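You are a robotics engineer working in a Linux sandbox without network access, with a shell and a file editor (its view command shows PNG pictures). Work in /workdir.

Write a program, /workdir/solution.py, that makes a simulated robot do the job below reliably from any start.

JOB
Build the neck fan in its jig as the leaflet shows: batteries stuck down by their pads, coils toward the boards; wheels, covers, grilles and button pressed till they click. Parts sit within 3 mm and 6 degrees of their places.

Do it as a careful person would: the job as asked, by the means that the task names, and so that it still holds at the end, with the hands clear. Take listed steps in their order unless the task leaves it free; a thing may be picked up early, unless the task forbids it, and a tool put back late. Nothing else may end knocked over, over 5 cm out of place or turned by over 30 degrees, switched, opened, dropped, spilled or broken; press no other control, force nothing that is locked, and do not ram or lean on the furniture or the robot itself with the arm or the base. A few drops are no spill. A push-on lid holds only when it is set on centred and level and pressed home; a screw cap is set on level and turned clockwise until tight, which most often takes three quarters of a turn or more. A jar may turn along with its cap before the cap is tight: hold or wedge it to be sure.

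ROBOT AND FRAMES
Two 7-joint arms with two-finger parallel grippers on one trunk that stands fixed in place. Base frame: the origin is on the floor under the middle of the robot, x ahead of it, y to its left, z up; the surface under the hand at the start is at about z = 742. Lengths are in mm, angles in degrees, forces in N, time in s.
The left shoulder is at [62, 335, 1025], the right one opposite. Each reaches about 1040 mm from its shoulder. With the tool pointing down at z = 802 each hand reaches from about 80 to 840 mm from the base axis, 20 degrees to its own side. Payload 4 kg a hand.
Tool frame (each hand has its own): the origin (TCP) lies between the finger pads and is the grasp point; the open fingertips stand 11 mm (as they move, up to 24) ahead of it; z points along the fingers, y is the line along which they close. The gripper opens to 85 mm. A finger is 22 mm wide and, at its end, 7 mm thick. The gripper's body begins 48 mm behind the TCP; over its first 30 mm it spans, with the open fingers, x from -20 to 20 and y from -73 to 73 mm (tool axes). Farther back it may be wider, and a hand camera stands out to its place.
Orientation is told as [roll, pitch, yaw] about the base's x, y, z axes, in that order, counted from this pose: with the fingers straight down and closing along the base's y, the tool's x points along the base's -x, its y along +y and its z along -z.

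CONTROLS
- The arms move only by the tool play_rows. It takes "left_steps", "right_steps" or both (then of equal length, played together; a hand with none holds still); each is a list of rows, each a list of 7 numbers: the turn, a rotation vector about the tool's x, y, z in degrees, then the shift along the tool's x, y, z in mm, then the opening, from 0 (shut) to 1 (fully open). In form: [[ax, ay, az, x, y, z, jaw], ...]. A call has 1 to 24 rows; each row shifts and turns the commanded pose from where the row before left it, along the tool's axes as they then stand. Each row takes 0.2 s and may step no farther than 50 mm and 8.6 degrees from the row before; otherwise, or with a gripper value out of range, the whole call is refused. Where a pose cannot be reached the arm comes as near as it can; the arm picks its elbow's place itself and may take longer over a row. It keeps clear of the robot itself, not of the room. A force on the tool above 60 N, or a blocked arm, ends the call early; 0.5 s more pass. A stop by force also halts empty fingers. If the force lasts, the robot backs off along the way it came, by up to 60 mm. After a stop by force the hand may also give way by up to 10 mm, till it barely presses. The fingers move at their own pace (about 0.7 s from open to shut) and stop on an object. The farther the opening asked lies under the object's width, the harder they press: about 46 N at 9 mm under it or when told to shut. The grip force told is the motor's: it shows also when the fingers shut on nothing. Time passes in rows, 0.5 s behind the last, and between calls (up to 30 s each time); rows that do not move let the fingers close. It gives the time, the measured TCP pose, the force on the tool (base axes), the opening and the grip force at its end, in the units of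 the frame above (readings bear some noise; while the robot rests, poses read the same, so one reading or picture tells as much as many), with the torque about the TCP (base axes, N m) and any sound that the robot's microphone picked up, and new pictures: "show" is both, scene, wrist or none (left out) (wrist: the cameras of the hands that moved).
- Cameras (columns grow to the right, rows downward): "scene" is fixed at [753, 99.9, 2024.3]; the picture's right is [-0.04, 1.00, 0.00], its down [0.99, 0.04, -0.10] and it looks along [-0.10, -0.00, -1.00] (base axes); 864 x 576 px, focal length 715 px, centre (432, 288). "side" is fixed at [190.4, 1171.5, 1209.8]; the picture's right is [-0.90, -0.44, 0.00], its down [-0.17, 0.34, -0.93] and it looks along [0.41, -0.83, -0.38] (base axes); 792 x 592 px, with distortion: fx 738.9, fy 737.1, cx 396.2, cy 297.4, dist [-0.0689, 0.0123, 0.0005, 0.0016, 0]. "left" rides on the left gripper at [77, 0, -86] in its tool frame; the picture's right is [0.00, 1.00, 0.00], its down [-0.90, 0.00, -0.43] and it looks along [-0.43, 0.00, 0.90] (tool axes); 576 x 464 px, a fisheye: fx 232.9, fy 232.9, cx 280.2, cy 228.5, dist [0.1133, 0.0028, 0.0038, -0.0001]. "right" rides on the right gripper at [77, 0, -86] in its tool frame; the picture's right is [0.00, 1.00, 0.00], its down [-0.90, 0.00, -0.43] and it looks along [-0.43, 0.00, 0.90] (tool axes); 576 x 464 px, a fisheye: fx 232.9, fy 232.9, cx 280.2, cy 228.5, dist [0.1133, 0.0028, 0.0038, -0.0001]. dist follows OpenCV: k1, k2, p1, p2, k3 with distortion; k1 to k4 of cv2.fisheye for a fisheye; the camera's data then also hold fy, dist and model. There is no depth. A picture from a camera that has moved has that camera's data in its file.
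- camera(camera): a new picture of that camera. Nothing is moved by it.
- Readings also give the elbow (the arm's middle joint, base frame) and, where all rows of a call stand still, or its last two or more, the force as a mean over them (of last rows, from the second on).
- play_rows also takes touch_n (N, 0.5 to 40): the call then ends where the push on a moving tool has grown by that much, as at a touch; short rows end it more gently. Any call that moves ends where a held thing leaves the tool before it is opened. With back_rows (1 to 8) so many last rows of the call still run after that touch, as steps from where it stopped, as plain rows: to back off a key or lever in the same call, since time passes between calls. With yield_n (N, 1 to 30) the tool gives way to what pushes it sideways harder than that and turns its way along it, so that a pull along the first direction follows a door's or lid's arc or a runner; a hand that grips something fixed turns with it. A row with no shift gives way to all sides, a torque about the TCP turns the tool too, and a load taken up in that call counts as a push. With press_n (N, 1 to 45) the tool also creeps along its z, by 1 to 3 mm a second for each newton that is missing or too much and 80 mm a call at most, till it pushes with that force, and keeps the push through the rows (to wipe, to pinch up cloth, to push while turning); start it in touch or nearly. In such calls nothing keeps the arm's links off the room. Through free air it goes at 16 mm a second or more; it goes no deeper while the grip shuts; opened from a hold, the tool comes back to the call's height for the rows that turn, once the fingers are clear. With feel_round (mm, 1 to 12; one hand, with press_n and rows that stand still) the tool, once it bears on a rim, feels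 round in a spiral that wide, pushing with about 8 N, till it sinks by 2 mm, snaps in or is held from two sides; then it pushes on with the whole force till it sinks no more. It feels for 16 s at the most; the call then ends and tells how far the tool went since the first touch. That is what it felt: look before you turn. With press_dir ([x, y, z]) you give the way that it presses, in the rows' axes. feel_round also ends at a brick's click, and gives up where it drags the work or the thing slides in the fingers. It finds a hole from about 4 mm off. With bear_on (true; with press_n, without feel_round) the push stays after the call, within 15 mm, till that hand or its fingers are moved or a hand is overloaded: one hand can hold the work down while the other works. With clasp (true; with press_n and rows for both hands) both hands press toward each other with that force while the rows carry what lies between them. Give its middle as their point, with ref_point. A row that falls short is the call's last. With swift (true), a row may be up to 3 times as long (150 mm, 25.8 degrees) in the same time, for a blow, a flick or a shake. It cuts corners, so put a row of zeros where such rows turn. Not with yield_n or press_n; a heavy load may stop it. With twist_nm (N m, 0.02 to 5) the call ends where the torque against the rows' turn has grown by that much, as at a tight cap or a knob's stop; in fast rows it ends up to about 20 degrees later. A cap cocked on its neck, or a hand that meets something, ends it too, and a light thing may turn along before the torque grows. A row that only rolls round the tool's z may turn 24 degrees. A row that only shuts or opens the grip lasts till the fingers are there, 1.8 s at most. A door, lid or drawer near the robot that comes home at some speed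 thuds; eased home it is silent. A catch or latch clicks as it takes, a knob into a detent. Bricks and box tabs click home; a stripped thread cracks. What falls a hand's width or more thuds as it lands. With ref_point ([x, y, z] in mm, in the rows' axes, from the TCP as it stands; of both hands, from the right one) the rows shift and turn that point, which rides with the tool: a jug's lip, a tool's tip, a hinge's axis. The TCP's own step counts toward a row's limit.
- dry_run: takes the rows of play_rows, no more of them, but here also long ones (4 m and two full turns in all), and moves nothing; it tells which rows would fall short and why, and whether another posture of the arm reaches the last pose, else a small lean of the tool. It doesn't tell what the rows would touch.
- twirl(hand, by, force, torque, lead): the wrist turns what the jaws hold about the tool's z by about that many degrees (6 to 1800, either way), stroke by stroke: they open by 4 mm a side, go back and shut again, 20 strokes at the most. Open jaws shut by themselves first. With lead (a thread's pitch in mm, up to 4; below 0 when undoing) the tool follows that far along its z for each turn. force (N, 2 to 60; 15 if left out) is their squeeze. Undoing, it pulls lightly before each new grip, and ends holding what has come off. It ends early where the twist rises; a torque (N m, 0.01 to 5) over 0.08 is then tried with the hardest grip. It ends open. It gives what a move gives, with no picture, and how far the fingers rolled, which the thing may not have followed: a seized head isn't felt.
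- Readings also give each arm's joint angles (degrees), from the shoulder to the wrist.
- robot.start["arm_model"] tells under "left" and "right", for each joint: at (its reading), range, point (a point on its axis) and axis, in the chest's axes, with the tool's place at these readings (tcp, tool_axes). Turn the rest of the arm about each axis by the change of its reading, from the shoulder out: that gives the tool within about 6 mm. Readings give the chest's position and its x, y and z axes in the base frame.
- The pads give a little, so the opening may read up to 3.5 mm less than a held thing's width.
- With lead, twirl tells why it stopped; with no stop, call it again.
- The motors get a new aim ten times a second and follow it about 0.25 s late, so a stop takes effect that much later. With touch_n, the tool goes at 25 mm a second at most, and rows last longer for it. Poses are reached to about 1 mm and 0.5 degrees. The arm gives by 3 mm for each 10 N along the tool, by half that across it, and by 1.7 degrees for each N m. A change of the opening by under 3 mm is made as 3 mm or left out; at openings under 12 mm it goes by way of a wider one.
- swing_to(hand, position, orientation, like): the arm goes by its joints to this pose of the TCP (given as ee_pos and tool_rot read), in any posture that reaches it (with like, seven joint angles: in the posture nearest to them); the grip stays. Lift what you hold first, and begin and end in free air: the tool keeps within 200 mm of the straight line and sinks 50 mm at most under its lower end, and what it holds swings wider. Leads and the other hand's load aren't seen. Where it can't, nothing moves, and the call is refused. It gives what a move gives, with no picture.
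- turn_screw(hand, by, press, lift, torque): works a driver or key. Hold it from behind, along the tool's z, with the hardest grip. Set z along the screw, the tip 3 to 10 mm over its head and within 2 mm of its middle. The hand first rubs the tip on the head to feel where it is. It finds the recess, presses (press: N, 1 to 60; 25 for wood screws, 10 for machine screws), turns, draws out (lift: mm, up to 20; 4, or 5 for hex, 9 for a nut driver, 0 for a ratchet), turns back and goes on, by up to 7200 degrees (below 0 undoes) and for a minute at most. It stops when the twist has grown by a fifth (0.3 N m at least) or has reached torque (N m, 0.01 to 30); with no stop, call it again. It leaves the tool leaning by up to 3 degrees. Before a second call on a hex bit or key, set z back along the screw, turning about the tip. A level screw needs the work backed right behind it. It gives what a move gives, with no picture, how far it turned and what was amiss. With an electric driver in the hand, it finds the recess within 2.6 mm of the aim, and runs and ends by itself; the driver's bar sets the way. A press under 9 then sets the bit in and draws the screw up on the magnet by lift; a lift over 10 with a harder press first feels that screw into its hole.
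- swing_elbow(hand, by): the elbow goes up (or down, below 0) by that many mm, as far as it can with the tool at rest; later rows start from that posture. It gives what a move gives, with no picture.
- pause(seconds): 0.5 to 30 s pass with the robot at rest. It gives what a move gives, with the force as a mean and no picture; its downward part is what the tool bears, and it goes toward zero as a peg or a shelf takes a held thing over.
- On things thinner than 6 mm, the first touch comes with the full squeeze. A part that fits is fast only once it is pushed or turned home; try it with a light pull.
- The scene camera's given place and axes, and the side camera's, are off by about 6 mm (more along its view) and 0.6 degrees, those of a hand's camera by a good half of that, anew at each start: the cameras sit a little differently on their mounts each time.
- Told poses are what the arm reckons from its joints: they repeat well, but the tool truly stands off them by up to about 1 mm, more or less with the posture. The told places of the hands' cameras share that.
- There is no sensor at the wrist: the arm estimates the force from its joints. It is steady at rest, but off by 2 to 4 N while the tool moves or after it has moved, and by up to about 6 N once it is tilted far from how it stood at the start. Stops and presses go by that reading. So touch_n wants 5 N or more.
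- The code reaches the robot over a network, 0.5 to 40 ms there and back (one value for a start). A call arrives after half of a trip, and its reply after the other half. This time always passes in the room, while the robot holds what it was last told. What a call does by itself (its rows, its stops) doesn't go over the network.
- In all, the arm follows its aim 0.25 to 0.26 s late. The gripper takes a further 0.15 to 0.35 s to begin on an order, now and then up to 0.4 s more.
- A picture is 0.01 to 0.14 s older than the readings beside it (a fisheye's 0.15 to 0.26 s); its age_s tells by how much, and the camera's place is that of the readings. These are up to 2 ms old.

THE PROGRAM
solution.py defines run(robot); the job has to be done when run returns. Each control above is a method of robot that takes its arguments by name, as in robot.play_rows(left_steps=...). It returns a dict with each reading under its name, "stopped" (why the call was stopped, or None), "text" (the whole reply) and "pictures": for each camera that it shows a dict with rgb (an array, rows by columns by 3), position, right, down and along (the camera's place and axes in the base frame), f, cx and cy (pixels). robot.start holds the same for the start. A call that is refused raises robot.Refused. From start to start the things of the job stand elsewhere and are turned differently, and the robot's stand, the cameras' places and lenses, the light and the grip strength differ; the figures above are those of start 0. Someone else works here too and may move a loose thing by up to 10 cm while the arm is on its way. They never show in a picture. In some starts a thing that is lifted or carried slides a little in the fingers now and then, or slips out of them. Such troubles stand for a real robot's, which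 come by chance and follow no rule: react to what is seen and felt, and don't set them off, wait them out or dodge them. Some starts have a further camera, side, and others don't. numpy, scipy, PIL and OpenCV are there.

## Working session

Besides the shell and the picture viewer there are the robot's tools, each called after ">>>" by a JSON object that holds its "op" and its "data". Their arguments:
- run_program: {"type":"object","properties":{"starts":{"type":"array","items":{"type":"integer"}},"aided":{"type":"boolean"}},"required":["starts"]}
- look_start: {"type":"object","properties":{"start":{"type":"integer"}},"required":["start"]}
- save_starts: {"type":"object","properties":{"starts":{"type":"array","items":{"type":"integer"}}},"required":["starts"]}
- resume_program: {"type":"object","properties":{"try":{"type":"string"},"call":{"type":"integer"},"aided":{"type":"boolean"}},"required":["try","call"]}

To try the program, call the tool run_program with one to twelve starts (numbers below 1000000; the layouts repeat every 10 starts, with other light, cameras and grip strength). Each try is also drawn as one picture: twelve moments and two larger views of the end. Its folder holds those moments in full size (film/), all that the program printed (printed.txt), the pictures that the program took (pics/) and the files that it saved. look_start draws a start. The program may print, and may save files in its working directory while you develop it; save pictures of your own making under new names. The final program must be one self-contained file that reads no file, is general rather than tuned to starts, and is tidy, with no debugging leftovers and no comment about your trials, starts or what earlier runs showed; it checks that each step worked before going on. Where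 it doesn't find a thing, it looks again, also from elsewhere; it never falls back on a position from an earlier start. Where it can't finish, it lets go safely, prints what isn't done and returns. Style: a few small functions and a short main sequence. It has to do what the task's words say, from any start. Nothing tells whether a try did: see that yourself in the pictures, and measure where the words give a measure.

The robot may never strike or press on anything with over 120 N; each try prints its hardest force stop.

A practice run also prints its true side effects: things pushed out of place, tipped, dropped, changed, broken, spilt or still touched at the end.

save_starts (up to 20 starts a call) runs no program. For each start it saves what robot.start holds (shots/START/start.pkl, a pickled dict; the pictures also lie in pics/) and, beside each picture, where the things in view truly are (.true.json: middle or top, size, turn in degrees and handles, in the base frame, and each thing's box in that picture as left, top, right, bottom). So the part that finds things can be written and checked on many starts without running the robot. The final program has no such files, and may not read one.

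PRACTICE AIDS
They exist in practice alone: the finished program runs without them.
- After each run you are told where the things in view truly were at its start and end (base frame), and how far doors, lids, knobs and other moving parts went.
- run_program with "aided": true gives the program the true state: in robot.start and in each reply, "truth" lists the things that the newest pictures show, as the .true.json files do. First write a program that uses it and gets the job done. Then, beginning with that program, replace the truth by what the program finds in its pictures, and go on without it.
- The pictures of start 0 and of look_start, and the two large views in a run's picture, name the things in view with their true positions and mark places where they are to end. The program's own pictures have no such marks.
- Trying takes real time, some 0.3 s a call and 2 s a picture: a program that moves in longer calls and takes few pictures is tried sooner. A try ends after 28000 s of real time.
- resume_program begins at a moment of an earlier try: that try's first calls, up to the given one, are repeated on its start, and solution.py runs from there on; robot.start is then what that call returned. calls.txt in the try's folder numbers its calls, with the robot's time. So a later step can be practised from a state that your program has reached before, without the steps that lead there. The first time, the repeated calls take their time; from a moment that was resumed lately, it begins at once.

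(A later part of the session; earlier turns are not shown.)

```bash
cd /workdir && wc -l src/* && cat build.sh && cat src/a_geometry.py src/b_camera.py src/c_shapes.py
```

```text
   86 src/a_geometry.py
   65 src/b_camera.py
  143 src/c_shapes.py
   92 src/d_fit.py
   92 src/e_find.py
   82 src/f_parts.py
  136 src/g_hand.py
  129 src/h_bench.py
  175 src/i_look.py
  111 src/j_plan.py
  230 src/k_work.py
 1341 total
#!/bin/sh
# build.sh            debug build;  build.sh resume RUN N  debug build from checkpoint N;  build.sh final
cd /workdir
if [ "$1" = final ]; then cat src/*.py | grep -v '#dbg' > solution.py
else cat src/*.py dbg.py > solution.py
  if [ "$1" = resume ]; then sed -i "s|^RESUME=None|RESUME='/workdir/runs/$2/cp$3.pkl'|" solution.py; python3 -c "import pickle;print('call',pickle.load(open('/workdir/runs/$2/cp$3.pkl','rb'))['n'])"; shift 3; fi
  for f in "$@"; do cat $f >> solution.py; done
fi
python3 -c "exec(open('solution.py').read())" && wc -l solution.py
"""Builds the neck fan in its jig, step by step as the leaflet shows.

Lengths are in mm and angles in degrees. Poses are 4 x 4 matrices in the base frame.
"""
import itertools
from contextlib import suppress
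from copy import copy
from dataclasses import dataclass, replace
from types import SimpleNamespace

import cv2
import numpy as np
from scipy.ndimage import gaussian_filter1d, map_coordinates
from scipy.spatial.transform import Rotation


class Trouble(Exception):
    """A step did not work, but may if it is tried again."""


class Lost(Exception):
    """The job cannot go on."""


# ---------------------------------------------------------------- geometry

def frame(position=(0, 0, 0), turn=(0, 0, 0)):
    """The pose with this origin and this rotation vector."""
    pose = np.eye(4)
    pose[:3, :3] = Rotation.from_rotvec(turn, degrees=True).as_matrix()
    pose[:3, 3] = position
    return pose


def flat(x=0, y=0, z=0, yaw=0):
    return frame((x, y, z), (0, 0, yaw))


def inverse(pose):
    return np.linalg.inv(pose)


def apply(pose, points):
    return np.asarray(points, float) @ pose[:3, :3].T + pose[:3, 3]


def turn_of(pose):
    return Rotation.from_matrix(pose[:3, :3]).as_rotvec(degrees=True)


def yaw_of(pose):
    return np.degrees(np.arctan2(pose[1, 0] - pose[0, 1], pose[0, 0] + pose[1, 1]))


def tilt_of(pose):
    return np.degrees(np.arccos(np.clip(pose[2, 2], -1, 1)))


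def wrap(angle):
    return (angle + 180) % 360 - 180


def length(vectors):
    return np.linalg.norm(vectors, axis=-1)


def unit(vectors):
    return vectors / (length(vectors)[..., None] + 1e-12)


def levelled(pose):
    return flat(*pose[:3, 3], yaw_of(pose))


def raised(pose, height):
    return flat(z=height) @ pose


DOWN = frame(turn=(180, 0, 0))  # the tool with its fingers down, closing along y, its camera toward x


def tip_reach(opening):
    """How far the fingertips stand ahead of the TCP."""
    return np.sqrt(57.15 ** 2 - (opening / 2 - 5.5) ** 2) - 33.05


# ---------------------------------------------------------------- pictures

LIGHT, DARK, RED, BLUE, YELLOW, LIME = range(6)


class View:
    """A picture with its camera; for a hand camera also with the tool's pose and opening."""

    def __init__(self, picture, mount=np.eye(4), tool=None, opening=None):
        u, _, v = np.linalg.svd(np.array([picture[k] for k in ("right", "down", "along")]).T)
        self.told = frame(picture["position"])
        self.told[:3, :3] = u @ v
        self.pose = self.told @ mount
        self.focal = np.array([picture["f"], picture.get("fy", picture["f"])])
        self.centre = np.array([picture["cx"], picture["cy"]])
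        self.fisheye = picture["dist"] if picture.get("model") == "fisheye" else None
        self.rgb, self.tool, self.opening = picture["rgb"], tool, opening
        self.free = np.pad(np.ones(np.subtract(self.rgb.shape[:2], 8), np.uint8), 4)
        r, g, b = cv2.split(cv2.GaussianBlur(self.rgb.astype(np.float32), (0, 0), 0.6))
        low, high = np.min([r, g, b], axis=0), np.max([r, g, b], axis=0)
        self.channels = [1.7 * low - 0.7 * high, -high, r - 2 * g + b, b - (r + g) / 2, np.minimum(r, g) - b,
                         2 * (g - b)]

    def project(self, points):
        p = (points - self.pose[:3, 3]) @ self.pose[:3, :3]
        if self.fisheye is None:
            return p[..., :2] / p[..., 2:] * self.focal + self.centre
        angle = np.arctan2(length(p[..., :2]), p[..., 2])
        radius = angle * np.polyval([*self.fisheye[::-1], 1], angle ** 2)
        return unit(p[..., :2]) * radius[..., None] * self.focal + self.centre

    def without(self, points):
        """This view with all left out that lies behind the body which these points span."""
        view, hull = copy(self), cv2.convexHull(self.project(points).astype(np.int32))
        view.free = cv2.polylines(cv2.fillPoly(self.free.copy(), [hull], 0), [hull], True, 0, 5)
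        return view

    def sees(self, points):
        """Which points are in the picture, not left out and not behind the camera's own gripper."""
        pixels = self.project(points)
        at = np.clip(pixels, 0, np.subtract(self.free.shape[::-1], 1)).astype(int)
        seen = self.free[at[..., 1], at[..., 0]] > 0
        if self.tool is None:
            return seen
        seen &= length(pixels - self.centre) < 1.18 * self.focal[0]
        eye = apply(inverse(self.tool), self.pose[:3, 3])
        ray = apply(inverse(self.tool), points) - eye
        half, tip = self.opening / 2, tip_reach(self.opening)
        fingers = [(x, half - 1, half + 9, tip + 1) for x in (11.5, 4, -4, -11)]
        for x, inner, outer, end in fingers + [(11.5, half, half + 17, tip - 12), (15, half - 6, 80, tip - 36),
                                               (20, 0, 80, tip - 57)]:
            share = (x - eye[0]) / np.minimum(ray[..., 0], -1e-6)
            y, z = np.abs(eye[1] + share * ray[..., 1]), eye[2] + share * ray[..., 2]
            seen &= ~((share < 1.01) & (y >= inner) & (y < outer) & (z < end))
        return seen

    def sample(self, channel, pixels):
        """Each row of pixels, read from its own channel."""
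        values = np.zeros(pixels.shape[:-1])
        for c in np.unique(channel):
            at = pixels[channel == c]
            values[channel == c] = map_coordinates(self.channels[c], [at[..., 1], at[..., 0]], order=1, mode="nearest")
        return values


# ---------------------------------------------------------------- shapes
# A part's origin is on its underside and its x points to the neck once it is built in.
# The jig's origin is in the middle of its top.

def ring(radius, x=0, y=0, start=0, end=360):
    angle = np.radians(np.linspace(start, end, 49))
    return np.c_[x + radius * np.cos(angle), y + radius * np.sin(angle)]


def box(x0, x1, y0, y1):
    return np.array([(x0, y0), (x1, y0), (x1, y1), (x0, y1), (x0, y0)], float)


def edge(path, z, channel, top=None, bend=0, step=1.5):
    """Points along a contour; the channel is stronger on the path's left.

    With top it is a wall from z up to there, with bend it is rounded by that radius.
    Rows hold x, y, z, the outward normal, half the wall's height, the bend, the channel and the side it is seen from.
    """
    path = np.asarray(path, float)
    run = np.r_[0, np.cumsum(length(np.diff(path, axis=0)))]
    count = max(2, round(run[-1] / step))
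    at = (np.arange(count) + 0.5) * run[-1] / count
    before, here, after = (np.c_[np.interp(s, run, path[:, 0]), np.interp(s, run, path[:, 1])]
                           for s in (at - 0.7, at, at + 0.7))
    way, one = unit(after - before), np.ones(count)
    top = z if top is None else top
    return np.c_[here, one * (z + top) / 2, way[:, 1], -way[:, 0], 0 * one,
                 one * (top - z) / 2, one * bend, one * channel, one]


def mirrored(edges):
    return edges * [1, -1, 1, 1, -1, 1, 1, 1, 1, 1]


def from_below(*edges, z=1):
    return np.vstack(edges) * [1, 1, z, 1, 1, 1, 1, 1, 1, -1]


def pod_outline(inset=0):
    """The outline that the right shell and the right cover share, open at the neck."""
    x = np.linspace(2, 167, 56)
    middle = 0.0066 * np.maximum(x - 106.8, 0) ** 2
    half = np.interp(x, [0, 20, 40, 60, 100, 120, 167.5], [28.45, 27.7, 26.85, 25.55, 22.4, 20.75, 15.9])
    half -= inset * np.hypot(1, np.gradient(middle, x))
    return np.vstack([np.c_[x, middle + half][::-1], ring(28.45 - inset, 0, 0, 90, 270), np.c_[x, middle - half]])


def shell_edges():
    inside = pod_outline(2.15)[::-1]
    return [edge(pod_outline(), 22, LIGHT, step=3), edge(inside[:48], 22, LIGHT, step=3),
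            edge(inside[-48:], 22, LIGHT, step=3), edge(ring(26.4)[::-1], 21.8, LIGHT, step=2),
            edge(ring(28.45, 0, 0, -45, 45), 21.5, LIGHT, step=2), edge([(108.7, -17), (108.7, 17)], 21, LIGHT, step=2),
            edge([(107.1, 17), (107.1, -17)], 21, LIGHT, step=2)]


def cover_edges():
    slots = [edge(box(x - 1.25, x + 1.25, 4, 22.9 - 0.073 * x)[::-1], 15, LIGHT, step=2.5) for x in range(45, 94, 8)]
    return [edge(pod_outline(0.25), 3, LIGHT, top=11, step=4), edge(ring(17.25)[::-1], 14.9, LIGHT), np.vstack(slots)]


def motor_edges():
    return [edge(ring(7), 8.7, LIGHT, step=1), edge(ring(7), 8.7, RED, step=2),
            edge(ring(1.2)[::-1], 8.7, LIGHT, top=13.6, step=0.3)]


def wheel_edges():
    return [edge(ring(20.7), 13.2, YELLOW), edge(ring(9.5), 13.2, YELLOW, step=1)]


def wheel_marks():
    rim = edge(ring(20.7), 0, YELLOW, top=13.2)
    return [rim, from_below(rim, edge(ring(20.7), 0, YELLOW), edge(ring(7.6)[::-1], 0, YELLOW, step=1))]


def plate_edges():
    window = np.vstack([[(3, 8)], ring(15.4, 0, 0, 78.7, 11.3), [(8, 3)]])
    windows = [edge(window @ flat(yaw=a)[:2, :2], 2, LIGHT) for a in (0, 90, 180, 270)]
    return [edge(ring(25.4), 1.9, LIGHT, step=2), np.vstack(windows)]


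def plate_marks():
    return [edge(ring(6.5), 9.6, LIGHT, step=0.3), from_below(*plate_edges(), z=0)]


def battery_edges():
    return [edge([(-31, 0), (31, 0)], 11.1, BLUE, bend=9), edge([(31, 0), (-31, 0)], 11.1, BLUE, bend=9),
            edge([(-34, 4), (-34, -4)], 18.2, BLUE, step=0.4), edge([(34, -4), (34, 4)], 18.2, BLUE, step=0.4)]


def board_edges(channel, near, far):
    holes = [edge(ring(2, -7.1, y)[::-1], 1.6, channel, step=1) for y in (-7.5, 7.5)]
    return [edge(box(-12, 12, -12, 12), 1.6, channel), np.vstack(holes),
            edge(box(near, far, -6, 6), 9.6, LIGHT, step=0.6)]


BAND_RADIUS, BAND_CENTRE, BAND_EYE = 65.7, -26.5, 61.6


def band_arc(offset, half_angle):
    return ring(BAND_RADIUS + offset, BAND_CENTRE, 0, -half_angle, half_angle)


def band_edges():
    eye, hole = edge(ring(8, 0, BAND_EYE, 45, 265), 12, LIGHT), edge(ring(3.3, 0, BAND_EYE)[::-1], 11, LIGHT, step=1)
    return [edge(band_arc(0, 55), 6, LIGHT, bend=7.4, step=2.5), edge(band_arc(0, -55), 6, LIGHT, bend=7.4, step=2.5),
            np.vstack([eye, mirrored(eye)]), np.vstack([hole, mirrored(hole)])]


def grille_edges(channel):
    return [edge(ring(21), 3.9, channel, top=8.9)]


def grille_marks(channel):
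    return [edge(ring(14.8)[::-1], 8.9, channel), from_below(*grille_edges(channel))]


def button_edges():
    return [edge(ring(6.5), 1.6, RED, top=10.8, step=0.7)]


def jig_edges():
    stops = [[(3.2, 99.4), (22.8, 97.8), (22.8, 104.3), (3.1, 105.9)],
             [(3.1, 44.0), (22.9, 45.6), (22.9, 52.0), (3.1, 50.4)],
             [(47.2, 92.4), (63.0, 84.6), (63.0, 91.9), (47.2, 99.2)],
             [(47.2, 44.2), (63.1, 38.9), (63.1, 45.8), (47.2, 50.7)],
             [(-109.4, 86.6), (-103.0, 96.1), (-93.6, 102.6), (-95.9, 108.4), (-107.7, 100.6), (-115.4, 89.0)],
             [(-115.5, 61.0), (-107.7, 49.1), (-95.9, 41.4), (-93.6, 47.2), (-103.1, 53.7), (-109.6, 63.2)]]
    half = [edge(stop + stop[:1], 0, DARK, top=9.1, step=3) for stop in stops]
    half.append(edge(box(85.9, 91.1, 39.1, 62.8), 0, DARK, top=4.3, step=3))
    return [edge(box(-131.8, 132.7, -124.6, 124.6), 0, RED, step=4),
            edge(box(100.2, 118, -13.8, 13.8), 0, DARK, top=5.7, step=3), *[np.vstack([e, mirrored(e)]) for e in half]]


LEAFLET_HALF, LEAFLET_DEPTH, LEAFLET_SLOPE = 210, 157, 1.6


def leaflet_edges():
    edges = edge([(90, LEAFLET_HALF), (0, LEAFLET_HALF), (0, -LEAFLET_HALF), (90, -LEAFLET_HALF)], 0, RED, step=4)
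    edges[:, 2] = edges[:, 0] * LEAFLET_SLOPE
    return edges
```

```bash
cd /workdir && cat src/d_fit.py src/e_find.py
```

```text
# ---------------------------------------------------------------- fitting shapes to pictures

def contour(edges, pose, view):
    """The model's points that form its contour from this camera, in the part's axes, their tangents and channels."""
    eye = apply(inverse(pose), view.pose[:3, 3])
    edges = edges[(eye[2] - edges[:, 2]) * edges[:, 9] > 0]
    points, normal, (wall, bend, channel, side) = edges[:, :3], edges[:, 3:6], edges[:, 6:].T
    across, up = unit(np.c_[eye[2] - points[:, 2], np.sum((points - eye) * normal, axis=1)]).T
    points = points + normal * (bend * across)[:, None] + np.outer(bend * up + wall * side * np.sign(up), [0, 0, 1])
    return points, np.cross([0, 0, 1], normal) * side[:, None], channel.astype(int)


@dataclass
class Match:
    """Contour points of a model and where one picture shows them."""
    view: View
    points: np.ndarray
    pixels: np.ndarray
    normals: np.ndarray
    weights: np.ndarray

    def misses(self, pose, swell=0):
        return np.sum((self.view.project(apply(pose, self.points)) - self.pixels) * self.normals, axis=1) + swell


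def visible_contour(edges, pose, view):
    points, tangents, channel = contour(edges, pose, view)
    seen = view.sees(apply(pose, points))
    pixels = view.project(apply(pose, points[seen]))
    way = unit(view.project(apply(pose, (points + 0.1 * tangents)[seen])) - pixels)
    return points[seen], pixels, np.c_[-way[:, 1], way[:, 0]], channel[seen]


def match(edges, pose, view, reach):
    """Seeks each contour point along its normal, up to reach pixels away."""
    points, pixels, normals, channel = visible_contour(edges, pose, view)
    steps = np.arange(-reach - 1.5, reach + 1.6, 0.5)
    profile = view.sample(channel, pixels[:, None] + steps[:, None] * normals[:, None])
    drop = -2 * gaussian_filter1d(profile, 1.2, axis=1, order=1, mode="nearest")
    peaks = np.where((drop >= np.roll(drop, 1, 1)) & (drop > np.roll(drop, -1, 1)), drop, 0)
    best = np.argmax((peaks * np.exp(-(steps / reach) ** 2))[:, 2:-2], axis=1) + 2
    a, b, c = (drop[np.arange(len(best)), best + k] for k in (-1, 0, 1))
    shift = steps[best] + np.clip(0.25 * (c - a) / np.maximum(2 * b - a - c, 1e-6), -0.5, 0.5)
    weights = np.clip((peaks[np.arange(len(best)), best] - 2) / 8, 0, 1)
    return Match(view, points, pixels + shift[:, None] * normals, normals, weights)


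def solve(misses, weights, x, spread, scale):
    """Least squares in which misses far above scale count little and x is held to within spread of zero."""
    for _ in range(2):
        now = misses(x)
        slopes = np.array([(misses(x + nudge) - now) / 1e-3 for nudge in np.eye(len(x)) * 1e-3]).T
        step = np.zeros(len(x))
        for _ in range(8):
            trust = weights / (max(scale, 0.7) ** 2 * (1 + ((now + slopes @ step) / scale) ** 2))
            step = -np.linalg.solve(slopes.T * trust @ slopes + np.diag(spread ** -2.0),
                                    slopes.T * trust @ now + x / spread ** 2)
        x = x + step
    return x


def adjust(edges, views, place, x, spread, reaches):
    """Tunes x till the model at place(x, view) lies on the pictures; also tells the share of its contour found."""
    x, spread = np.r_[x, 0], np.r_[spread, 0.15]
    for reach in reaches:
        matches = [match(edges, place(x, view), view, reach) for view in views]
        weights = np.concatenate([m.weights for m in matches])

        def misses(x):
            return np.concatenate([m.misses(place(x, m.view), x[-1]) for m in matches])

        x = solve(misses, weights, x, spread, reach / 4)
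    return x, np.sum(weights * (np.abs(misses(x)) < 1)) / max(len(weights), 20)


def fit(edges, views, pose, spread, reaches=(5, 3, 2)):
    """The pose of a model in these pictures, and the share of its contour that was found.

    spread is how far it may be from the given pose: along, then about its own x, y and z.
    """
    x, share = adjust(edges, views, lambda x, view: pose @ frame(x[:3], x[3:6]), np.zeros(6), spread, reaches)
    return pose @ frame(x[:3], x[3:6]), share


def fit_mount(edges, views, pose):
    """The pose of a level model of known height, how the camera sits on its mount, and the share found."""
    def place(x, view):
        return view.pose @ inverse(view.told @ frame(x[3:6], x[6:9])) @ pose @ flat(*x[:2], 0, x[2])

    x, share = adjust(edges, views, place, np.zeros(9), (10, 10, 3, 5, 5, 5, 1, 1, 1), (16, 12, 8, 5, 3, 2))
    return pose @ flat(*x[:2], 0, x[2]), frame(x[3:6], x[6:9]), share


# ---------------------------------------------------------------- finding shapes by their colours

def colours_of(rgb):
    hue, strength, value = cv2.split(cv2.cvtColor(rgb.astype(np.float32), cv2.COLOR_RGB2HSV))

    def hues(low, high, least=0.26):
        return ((hue - low) % 360 < high - low) & (strength > least) & (strength * value > 14)

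    mat, red = hues(95, 182), hues(-45, 11, 0.12)
    return {"mat": mat, "lime": hues(80, np.median(hue[mat]) - 9 if mat.any() else 140), "jig": hues(5, 30, 0.15),
            "pale": (strength <= 0.26) & (value > 45) & ~red, "blue": hues(192, 222), "navy": hues(212, 270),
            "yellow": hues(28, 70), "red": red}


def stamp(path, size, width=0):
    """A filter that averages over a polygon, or over a stripe of that width round it; all in pixels."""
    fine = np.zeros((4 * size, 4 * size), np.uint8)
    corners = [np.round(4 * path + 2 * size - 0.5).astype(np.int32)]
    if width:
        cv2.polylines(fine, corners, True, 1, int(8 * width))
    cv2.fillPoly(fine, corners, 0 if width else 1)
    return fine.reshape(size, 4, size, 4).sum(axis=(1, 3)).astype(np.float32) / fine.sum()


class Chart:
    """A picture redrawn as the bench looks from straight above, sorted into colours."""

    def __init__(self, view, centre, half, step):
        x, y = np.meshgrid(np.arange(-half[0], half[0], step), np.arange(-half[1], half[1], step))
        self.view, self.step, self.points = view, step, np.dstack([x, y, 0 * x]) + np.asarray(centre, float)
        self.pixels = view.project(self.points).astype(np.float32)
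        colours, seen = colours_of(self.redraw(view.rgb)), view.sees(self.points)
        bench = cv2.morphologyEx(np.uint8(seen & (colours["mat"] | colours["jig"])), cv2.MORPH_OPEN, np.ones((3, 3)))
        bench = cv2.morphologyEx(bench, cv2.MORPH_CLOSE, np.ones((7, 7)))
        outlines = sorted(cv2.findContours(bench, cv2.RETR_EXTERNAL, cv2.CHAIN_APPROX_SIMPLE)[0], key=cv2.contourArea)
        self.bench = seen & (cv2.fillPoly(0 * bench, [cv2.convexHull(o) for o in outlines[-1:]], 1) > 0)
        self.colours = {name: np.float32(mask & self.bench) for name, mask in colours.items()}

    def redraw(self, image):
        return cv2.remap(image, self.pixels, None, cv2.INTER_LINEAR)

    def share(self, colours, path, width=0):
        """For each point, how much of the polygon laid there, or of a stripe round it, has these colours."""
        size = 2 * int((np.abs(path).max() + width) / self.step) + 3
        mask = sum(self.colours[name] for name in colours.split())
        return cv2.filter2D(mask, -1, stamp(path / self.step, size, width / self.step), borderType=cv2.BORDER_CONSTANT)

    def falls(self, channel):
        """Where a channel falls steeply, for each of 24 directions."""
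        along_y, along_x = np.gradient(-self.redraw(self.view.channels[channel]))
        steep = np.hypot(along_x, along_y)
        drops = [along_x * float(x) + along_y * float(y) for x, y in ring(1)[:-1:2]]
        marks = [np.clip(drop / 6 - 0.4, 0, 1) * (drop > 0.87 * steep) for drop in drops]
        return [0.4 * mark + 0.6 * cv2.dilate(mark, np.ones((3, 3))) for mark in marks]

    def contour_share(self, edges, pose, falls):
        """For each point, how much of the contour is seen if the model is moved there from this pose."""
        points, eye = apply(pose, contour(edges, pose, self.view)[0]), self.view.pose[:3, 3]
        points = eye + (points - eye) * (eye[2] - self.points[0, 0, 2]) / (eye[2] - points[:, 2:])
        cells = np.round((points - pose[:3, 3])[:, :2] / self.step).astype(int)
        ways = np.round((np.degrees(np.arctan2(edges[:, 4], edges[:, 3])) + yaw_of(pose)) / 15).astype(int) % 24
        return sum(np.roll(falls[c][way], -cell, (1, 0)) for c, way, cell in zip(edges[:, 8], ways, cells)) / len(edges)

    def peaks(self, scores, count):
        """The cells with the highest scores, well apart."""
        for _ in range(count):
            cell = np.unravel_index(scores.argmax(), scores.shape)
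            yield cell
            scores = scores * (length(self.points - self.points[cell]) > 25)

    def spots(self, shape):
        """The best places for a shape with its middle at the chart's height: (score, pose)."""
        edges = shape.edges[::len(shape.edges) // 80 + 1]
        falls = {channel: self.falls(int(channel)) for channel in set(edges[:, 8])}

        def score(yaw):
            pose = flat(*self.points.mean(axis=(0, 1)), yaw) @ frame(-shape.middle)
            path = shape.outline @ pose[:2, :2].T
            return (self.contour_share(edges, pose, falls) ** 2 * np.minimum(self.share(shape.colours, path) / 0.7, 1)
                    * (1 - 0.7 * self.share(shape.colours, path, width=6)))

        scores = np.dstack([score(yaw) for yaw in shape.yaws])
        return [(scores[cell].max(), flat(*self.points[cell], shape.yaws[scores[cell].argmax()]) @ flat(z=-shape.middle[2]))
                for cell in self.peaks(scores.max(axis=2), 5)]

    def patches(self, part):
        """For each point, how well it marks the middle of a patch of this part's colour and size."""
        colour = part.colours.split()[0]
        return (cv2.GaussianBlur(self.colours[colour], (0, 0), part.radius / 2 / self.step)
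                * np.maximum(1 - 3 * self.share(colour, ring(part.radius + 10), width=3), 0))
```

```bash
cd /workdir && cat src/f_parts.py src/g_hand.py
```

```text
# ---------------------------------------------------------------- the parts, in the leaflet's order

@dataclass(eq=False)
class Part:
    name: str
    colours: str
    outline: np.ndarray
    edges: np.ndarray
    grips: list  # x, y, the side that the camera is on and the width between the fingers
    height: float
    tips: float  # the fingertips' height over its underside
    seat: tuple  # its place on the base
    entry: float  # how far over its seat it first meets something
    stop: float = 0  # how far over its seat it rests till it is pressed
    drop: float = 0  # how far over its seat it is let go, where the fingers have no room to go on
    spare_grips: tuple = ()  # only for moving it about the bench
    marks: tuple = ()  # further contours that tell which way up it lies
    rim_grips: tuple = ()  # for turning it over, if its grips won't do
    symmetry: float = 360  # the least turn that leaves it the same
    pitch: float = 16  # how far the hand may lean as it sets it in
    presses: tuple = ()  # where it is pressed home
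    clicks: bool = False
    base: str = "shell"
    side: str = "right"

    def __post_init__(self):
        self.edges = np.vstack(self.edges)
        self.middle = np.r_[(self.outline.min(axis=0) + self.outline.max(axis=0)) / 2, self.edges[:, 2].mean()]
        self.radius = length(self.outline - self.middle[:2]).max()
        self.body = np.array([(x, y, z) for x, y in self.outline for z in (0, self.height)])
        self.yaws = [0] if self.symmetry == ROUND else list(range(0, self.symmetry, 3))
        self.title = f"{self.side} {self.name}".strip()

    def on_left(self, **changes):
        mirror = dict(side="left", outline=self.outline * (1, -1), edges=mirrored(self.edges),
                      seat=np.multiply(self.seat, (1, -1, 1)), presses=[(x, -y) for x, y in self.presses],
                      grips=[(x, -y, -heading, width) for x, y, heading, width in self.grips])
        return replace(self, **{**mirror, **changes})


def across(width, x=0, y=0, heading=0, every=180):
    return [(x, y, heading + turn, width) for turn in range(0, 360, every)]


def band_grips(*angles):
    return [grip for a in angles for grip in across(15, *ring(BAND_RADIUS, BAND_CENTRE, 0, a)[0], a + 90)]


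ROUND = 1
SHELL = Part("shell", "pale", pod_outline(), shell_edges(), across(52, x=57), height=22, tips=7, seat=(-82.4, -75, 0),
             entry=9, base="jig")
MOTOR = Part("motor", "pale", ring(7), motor_edges(), across(14, every=15), height=13.6, tips=3.2, seat=(0, 0, 2),
             entry=3, rim_grips=across(19, every=15), symmetry=ROUND, pitch=8)
WHEEL = Part("wheel", "yellow", ring(20.5), wheel_edges(), across(41.4, every=15), height=13.2, tips=7.2,
             seat=(0, 0, 5.2), entry=12, drop=10.4, marks=wheel_marks(), symmetry=ROUND, pitch=0,
             presses=((0, 0),), clicks=True)
PLATE = Part("window plate", "pale", ring(25.4), plate_edges(), across(13, every=15), height=9.6, tips=3.7,
             seat=(0, 0, 18.7), entry=3.5, marks=plate_marks(), rim_grips=across(50.8, every=15), symmetry=90)
BATTERY = Part("battery", "blue", box(-34, 34, -9, 9), battery_edges(), across(18), height=19, tips=5.7,
               seat=(66, 0, 2), entry=8, drop=7.8, rim_grips=across(71, 1.5, 0, 90), pitch=8, presses=((0, 0),))
BOARD = Part("board", "lime pale", box(-12, 12, -12, 12), board_edges(LIME, 0.8, 9.4), across(8.6, 5.1, 1.5, 90),
             height=9.6, tips=4, seat=(124.1, 3, 9.6), entry=5, spare_grips=across(12, x=4.4),
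             marks=[from_below(*board_edges(LIME, 0, 1)[:2], z=0)], rim_grips=across(24, every=90), pitch=8)
BAND = Part("neck band", "pale", np.vstack([band_arc(7, 72), band_arc(-7, -72)]), band_edges(),
            band_grips(0, -12, 12, -24, 24), height=12, tips=2, seat=(69.5, 0, 6.5), entry=12, pitch=32, base="jig",
            side="")
COVER = Part("cover", "pale", pod_outline(), cover_edges(), across(51.5, x=66), height=15, tips=4.5, seat=(0, 0, 18),
             entry=5, stop=1, presses=((70, 0), (30, 0), (145, 9)), clicks=True)
BUTTON = Part("button", "red", ring(6.5), button_edges(), across(13, every=15), height=10, tips=4.5,
              seat=(123.6, 2.7, 14.8), entry=4, stop=1.3, marks=[from_below(*button_edges())], symmetry=ROUND,
              presses=((0, 0),), clicks=True, base="cover")
GRILLE = Part("grille", "red", ring(21), grille_edges(RED), across(42, every=15), height=9, tips=3.5, seat=(0, 0, 11.8),
              entry=4, stop=1.3, marks=grille_marks(RED), symmetry=ROUND, pitch=8, presses=((0, 0),), clicks=True,
              base="cover")
PARTS = [SHELL, SHELL.on_left(), MOTOR, MOTOR.on_left(), WHEEL, WHEEL.on_left(), PLATE, PLATE.on_left(),
         BATTERY, BATTERY.on_left(), BOARD,
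         BOARD.on_left(colours="navy pale", edges=board_edges(BLUE, 1, 6.5), grips=across(5.5, 3.75, -1.5, 90),
                       marks=[from_below(*board_edges(BLUE, 0, 1)[:2], z=0)]),
         BAND, COVER, COVER.on_left(), BUTTON, GRILLE,
         GRILLE.on_left(colours="blue", edges=grille_edges(BLUE), marks=grille_marks(BLUE))]


# ---------------------------------------------------------------- moving a hand

TIP, WIDE = tip_reach(0), 85
UPPER_ARM, FOREARM, WRIST = 420.8, 314.3, 309.5
NEAR, FAR = 275, 722  # the wrist's distances from its shoulder between which the arm moves freely


def line(start, end, step=45):
    """Poses along the straight way from start to end, a row apart."""
    shift, turn = end[:3, 3] - start[:3, 3], turn_of(inverse(start) @ end)
    count = int(max(length(shift) / step, length(turn) / 7.5)) + 1
    return [frame(shift * u) @ start @ frame(turn=turn * u) for u in np.linspace(0, 1, count + 1)[1:]]


class Hand:
    """One arm with its gripper and camera; aim is the pose that it was last told to take."""

    def __init__(self, robot, name):
        self.robot, self.name, self.reading = robot, name, robot.start
        self.side = 1 if name == "left" else -1
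        self.shoulder = np.array([60, 330 * self.side, 1025.0])
        self.home = self.pointing((150, 690 * self.side, 890))
        self.aim, self.jaw = self.pose, WIDE
        self.mount, self.jig = np.eye(4), None

    def read(self, what):
        return np.array(self.reading[f"{self.name}_{what}"])

    @property
    def pose(self):
        turn = Rotation.from_euler("xyz", self.read("tool_rot"), degrees=True).as_rotvec(degrees=True)
        return frame(self.read("ee_pos"), turn) @ frame(turn=(0, 180, 0))

    @property
    def parked(self):
        return length((self.pose - self.home)[:3, 3]) < 20

    def bearing(self, point):
        return np.degrees(np.arctan2(point[1] - self.shoulder[1], point[0] - self.shoulder[0]))

    def polar(self, pose):
        """A pose as bearing and distance from the shoulder, height, lean (two angles) and twist of the wrist."""
        bearing = self.bearing(pose[:3, 3])
        local = inverse(flat(*self.shoulder[:2], 0, bearing)) @ pose @ DOWN
        twist = yaw_of(local)
        return np.r_[bearing, local[[0, 2], 3], turn_of(local @ flat(yaw=-twist))[:2], twist]

    def from_polar(self, bearing, distance, height, lean_x, lean_y, twist):
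        return (flat(*self.shoulder[:2], 0, bearing) @ frame((distance, 0, height), (lean_x, lean_y, 0))
                @ flat(yaw=twist) @ DOWN)

    def reaches(self, pose):
        """Whether the arm takes this pose with its elbow up and its wrist bent downward."""
        x, y, z = apply(pose, (0, 0, -WRIST)) - self.shoulder
        span = length((x, y, z))
        if not NEAR < span < FAR:
            return False
        dip = np.arccos((FOREARM ** 2 + span ** 2 - UPPER_ARM ** 2) / (2 * FOREARM * span)) + np.arccos(z / span)
        wrist = Rotation.from_euler("ZY", (np.arctan2(y, x), dip)).inv() * Rotation.from_matrix(pose[:3, :3])
        swivel, bend, twist = wrist.as_euler("ZYZ", degrees=True)
        return abs(swivel) < 90 and 6 < bend < 114 and abs(twist) > 20 and abs(self.polar(pose)[5]) < 150

    def strain(self, pose):
        _, distance, _, _, _, twist = self.polar(pose)
        return (twist / 80) ** 2 + ((distance - 520) / 150) ** 2

    def pointing(self, point, twist=0):
        """The most upright pose within reach that has the shut fingertips at point."""
        for lean in sorted(range(-20, 60), key=abs):
            pose = self.from_polar(self.bearing(point), length((point - self.shoulder)[:2]), point[2], 0, -lean, twist)
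            if self.reaches(pose @ flat(z=-TIP)):
                return pose @ flat(z=-TIP)
        raise Trouble("out of reach")

    def move(self, *poses, jaw=None, step=45, **options):
        """Goes straight through the poses; tells whether it got to the end without a stop."""
        self.jaw = self.jaw if jaw is None else min(max(jaw, 0), WIDE)
        path = [self.aim]
        for pose in poses or [self.aim]:
            path += line(path[-1], pose, step)
        steps = [inverse(a) @ b for a, b in zip(path, path[1:])]
        rows = [np.r_[turn_of(s), s[:3, 3], self.jaw / WIDE].tolist() for s in steps]
        for first in range(0, len(rows), 24):
            self.reading = self.robot.play_rows(**{f"{self.name}_steps": rows[first:first + 24]}, **options)
            if self.reading["stopped"]:
                self.aim = self.pose
                if "left the tool" in self.reading["stopped"]:
                    raise Trouble("it slipped out of the fingers")
                return False
        miss = inverse(path[-1]) @ self.pose
        drift = 0 if length(self.read("ft_force")) > 8 else np.clip(length(miss[:3, 3]) / 2.5, 0.25, 1)
        self.aim = path[-1] @ frame(drift * miss[:3, 3], drift * turn_of(miss))
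        if drift * length(miss[:3, 3]) > 12:
            raise Trouble("the arm fell short")
        return True

    def go(self, *poses, **options):
        if not self.move(*poses, **options):
            raise Trouble(self.reading["stopped"])

    def touches(self, pose, force=6):
        """Creeps toward pose; tells whether something was met on the way."""
        return not self.move(pose, step=3, touch_n=force)

    def settle(self, pose):
        """Comes down to pose again and again till the joints' friction leaves the tool right over it."""
        self.go(pose)
        for _ in range(6):
            if length((self.pose - pose)[:2, 3]) > 0.5:
                self.go(raised(pose, 3), pose)

    def travel(self, pose, floor, gate, **options):
        """Goes round the shoulder to pose, above floor, and beyond x = gate only straight out and in."""
        ends = [raised(p, max(floor - p[2, 3], 0)) for p in (self.aim, pose)]
        a, b = (self.polar(flat(x=min(gate - p[0, 3], 0)) @ p) for p in ends)
        count = int(max(abs(b[0] - a[0]) / 20, abs(b[5] - a[5]) / 60)) + 1
        arc = [self.from_polar(*p) for p in np.linspace(a, b, count + 1)]
        detour = [flat(x=min(gate - p[0, 3], 0)) @ p for p in arc]
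        close = length((pose - self.aim)[:2, 3]) < 90 and abs(b[5] - a[5]) < 120
        self.go(ends[0], *(ends if close else detour), ends[1], pose, **options)

    def unwind(self):
        """Swings the arm home into its plain posture, with the elbow up."""
        bearing = self.bearing(self.home[:3, 3])
        with suppress(self.robot.Refused):
            self.reading = self.robot.swing_to(hand=self.name, position=self.home[:3, 3].tolist(),
                                               orientation=[0, 0, float(wrap(bearing + 180))],
                                               like=[-abs(float(bearing)), 20, 0, 110, 0, 50, 0])
        self.aim = self.pose

    def look(self):
        self.reading = self.robot.pause(seconds=0.5)
        picture = self.robot.camera(camera=self.name)["pictures"][self.name]
        return View(picture, self.mount, self.pose, float(self.read("opening")))
```

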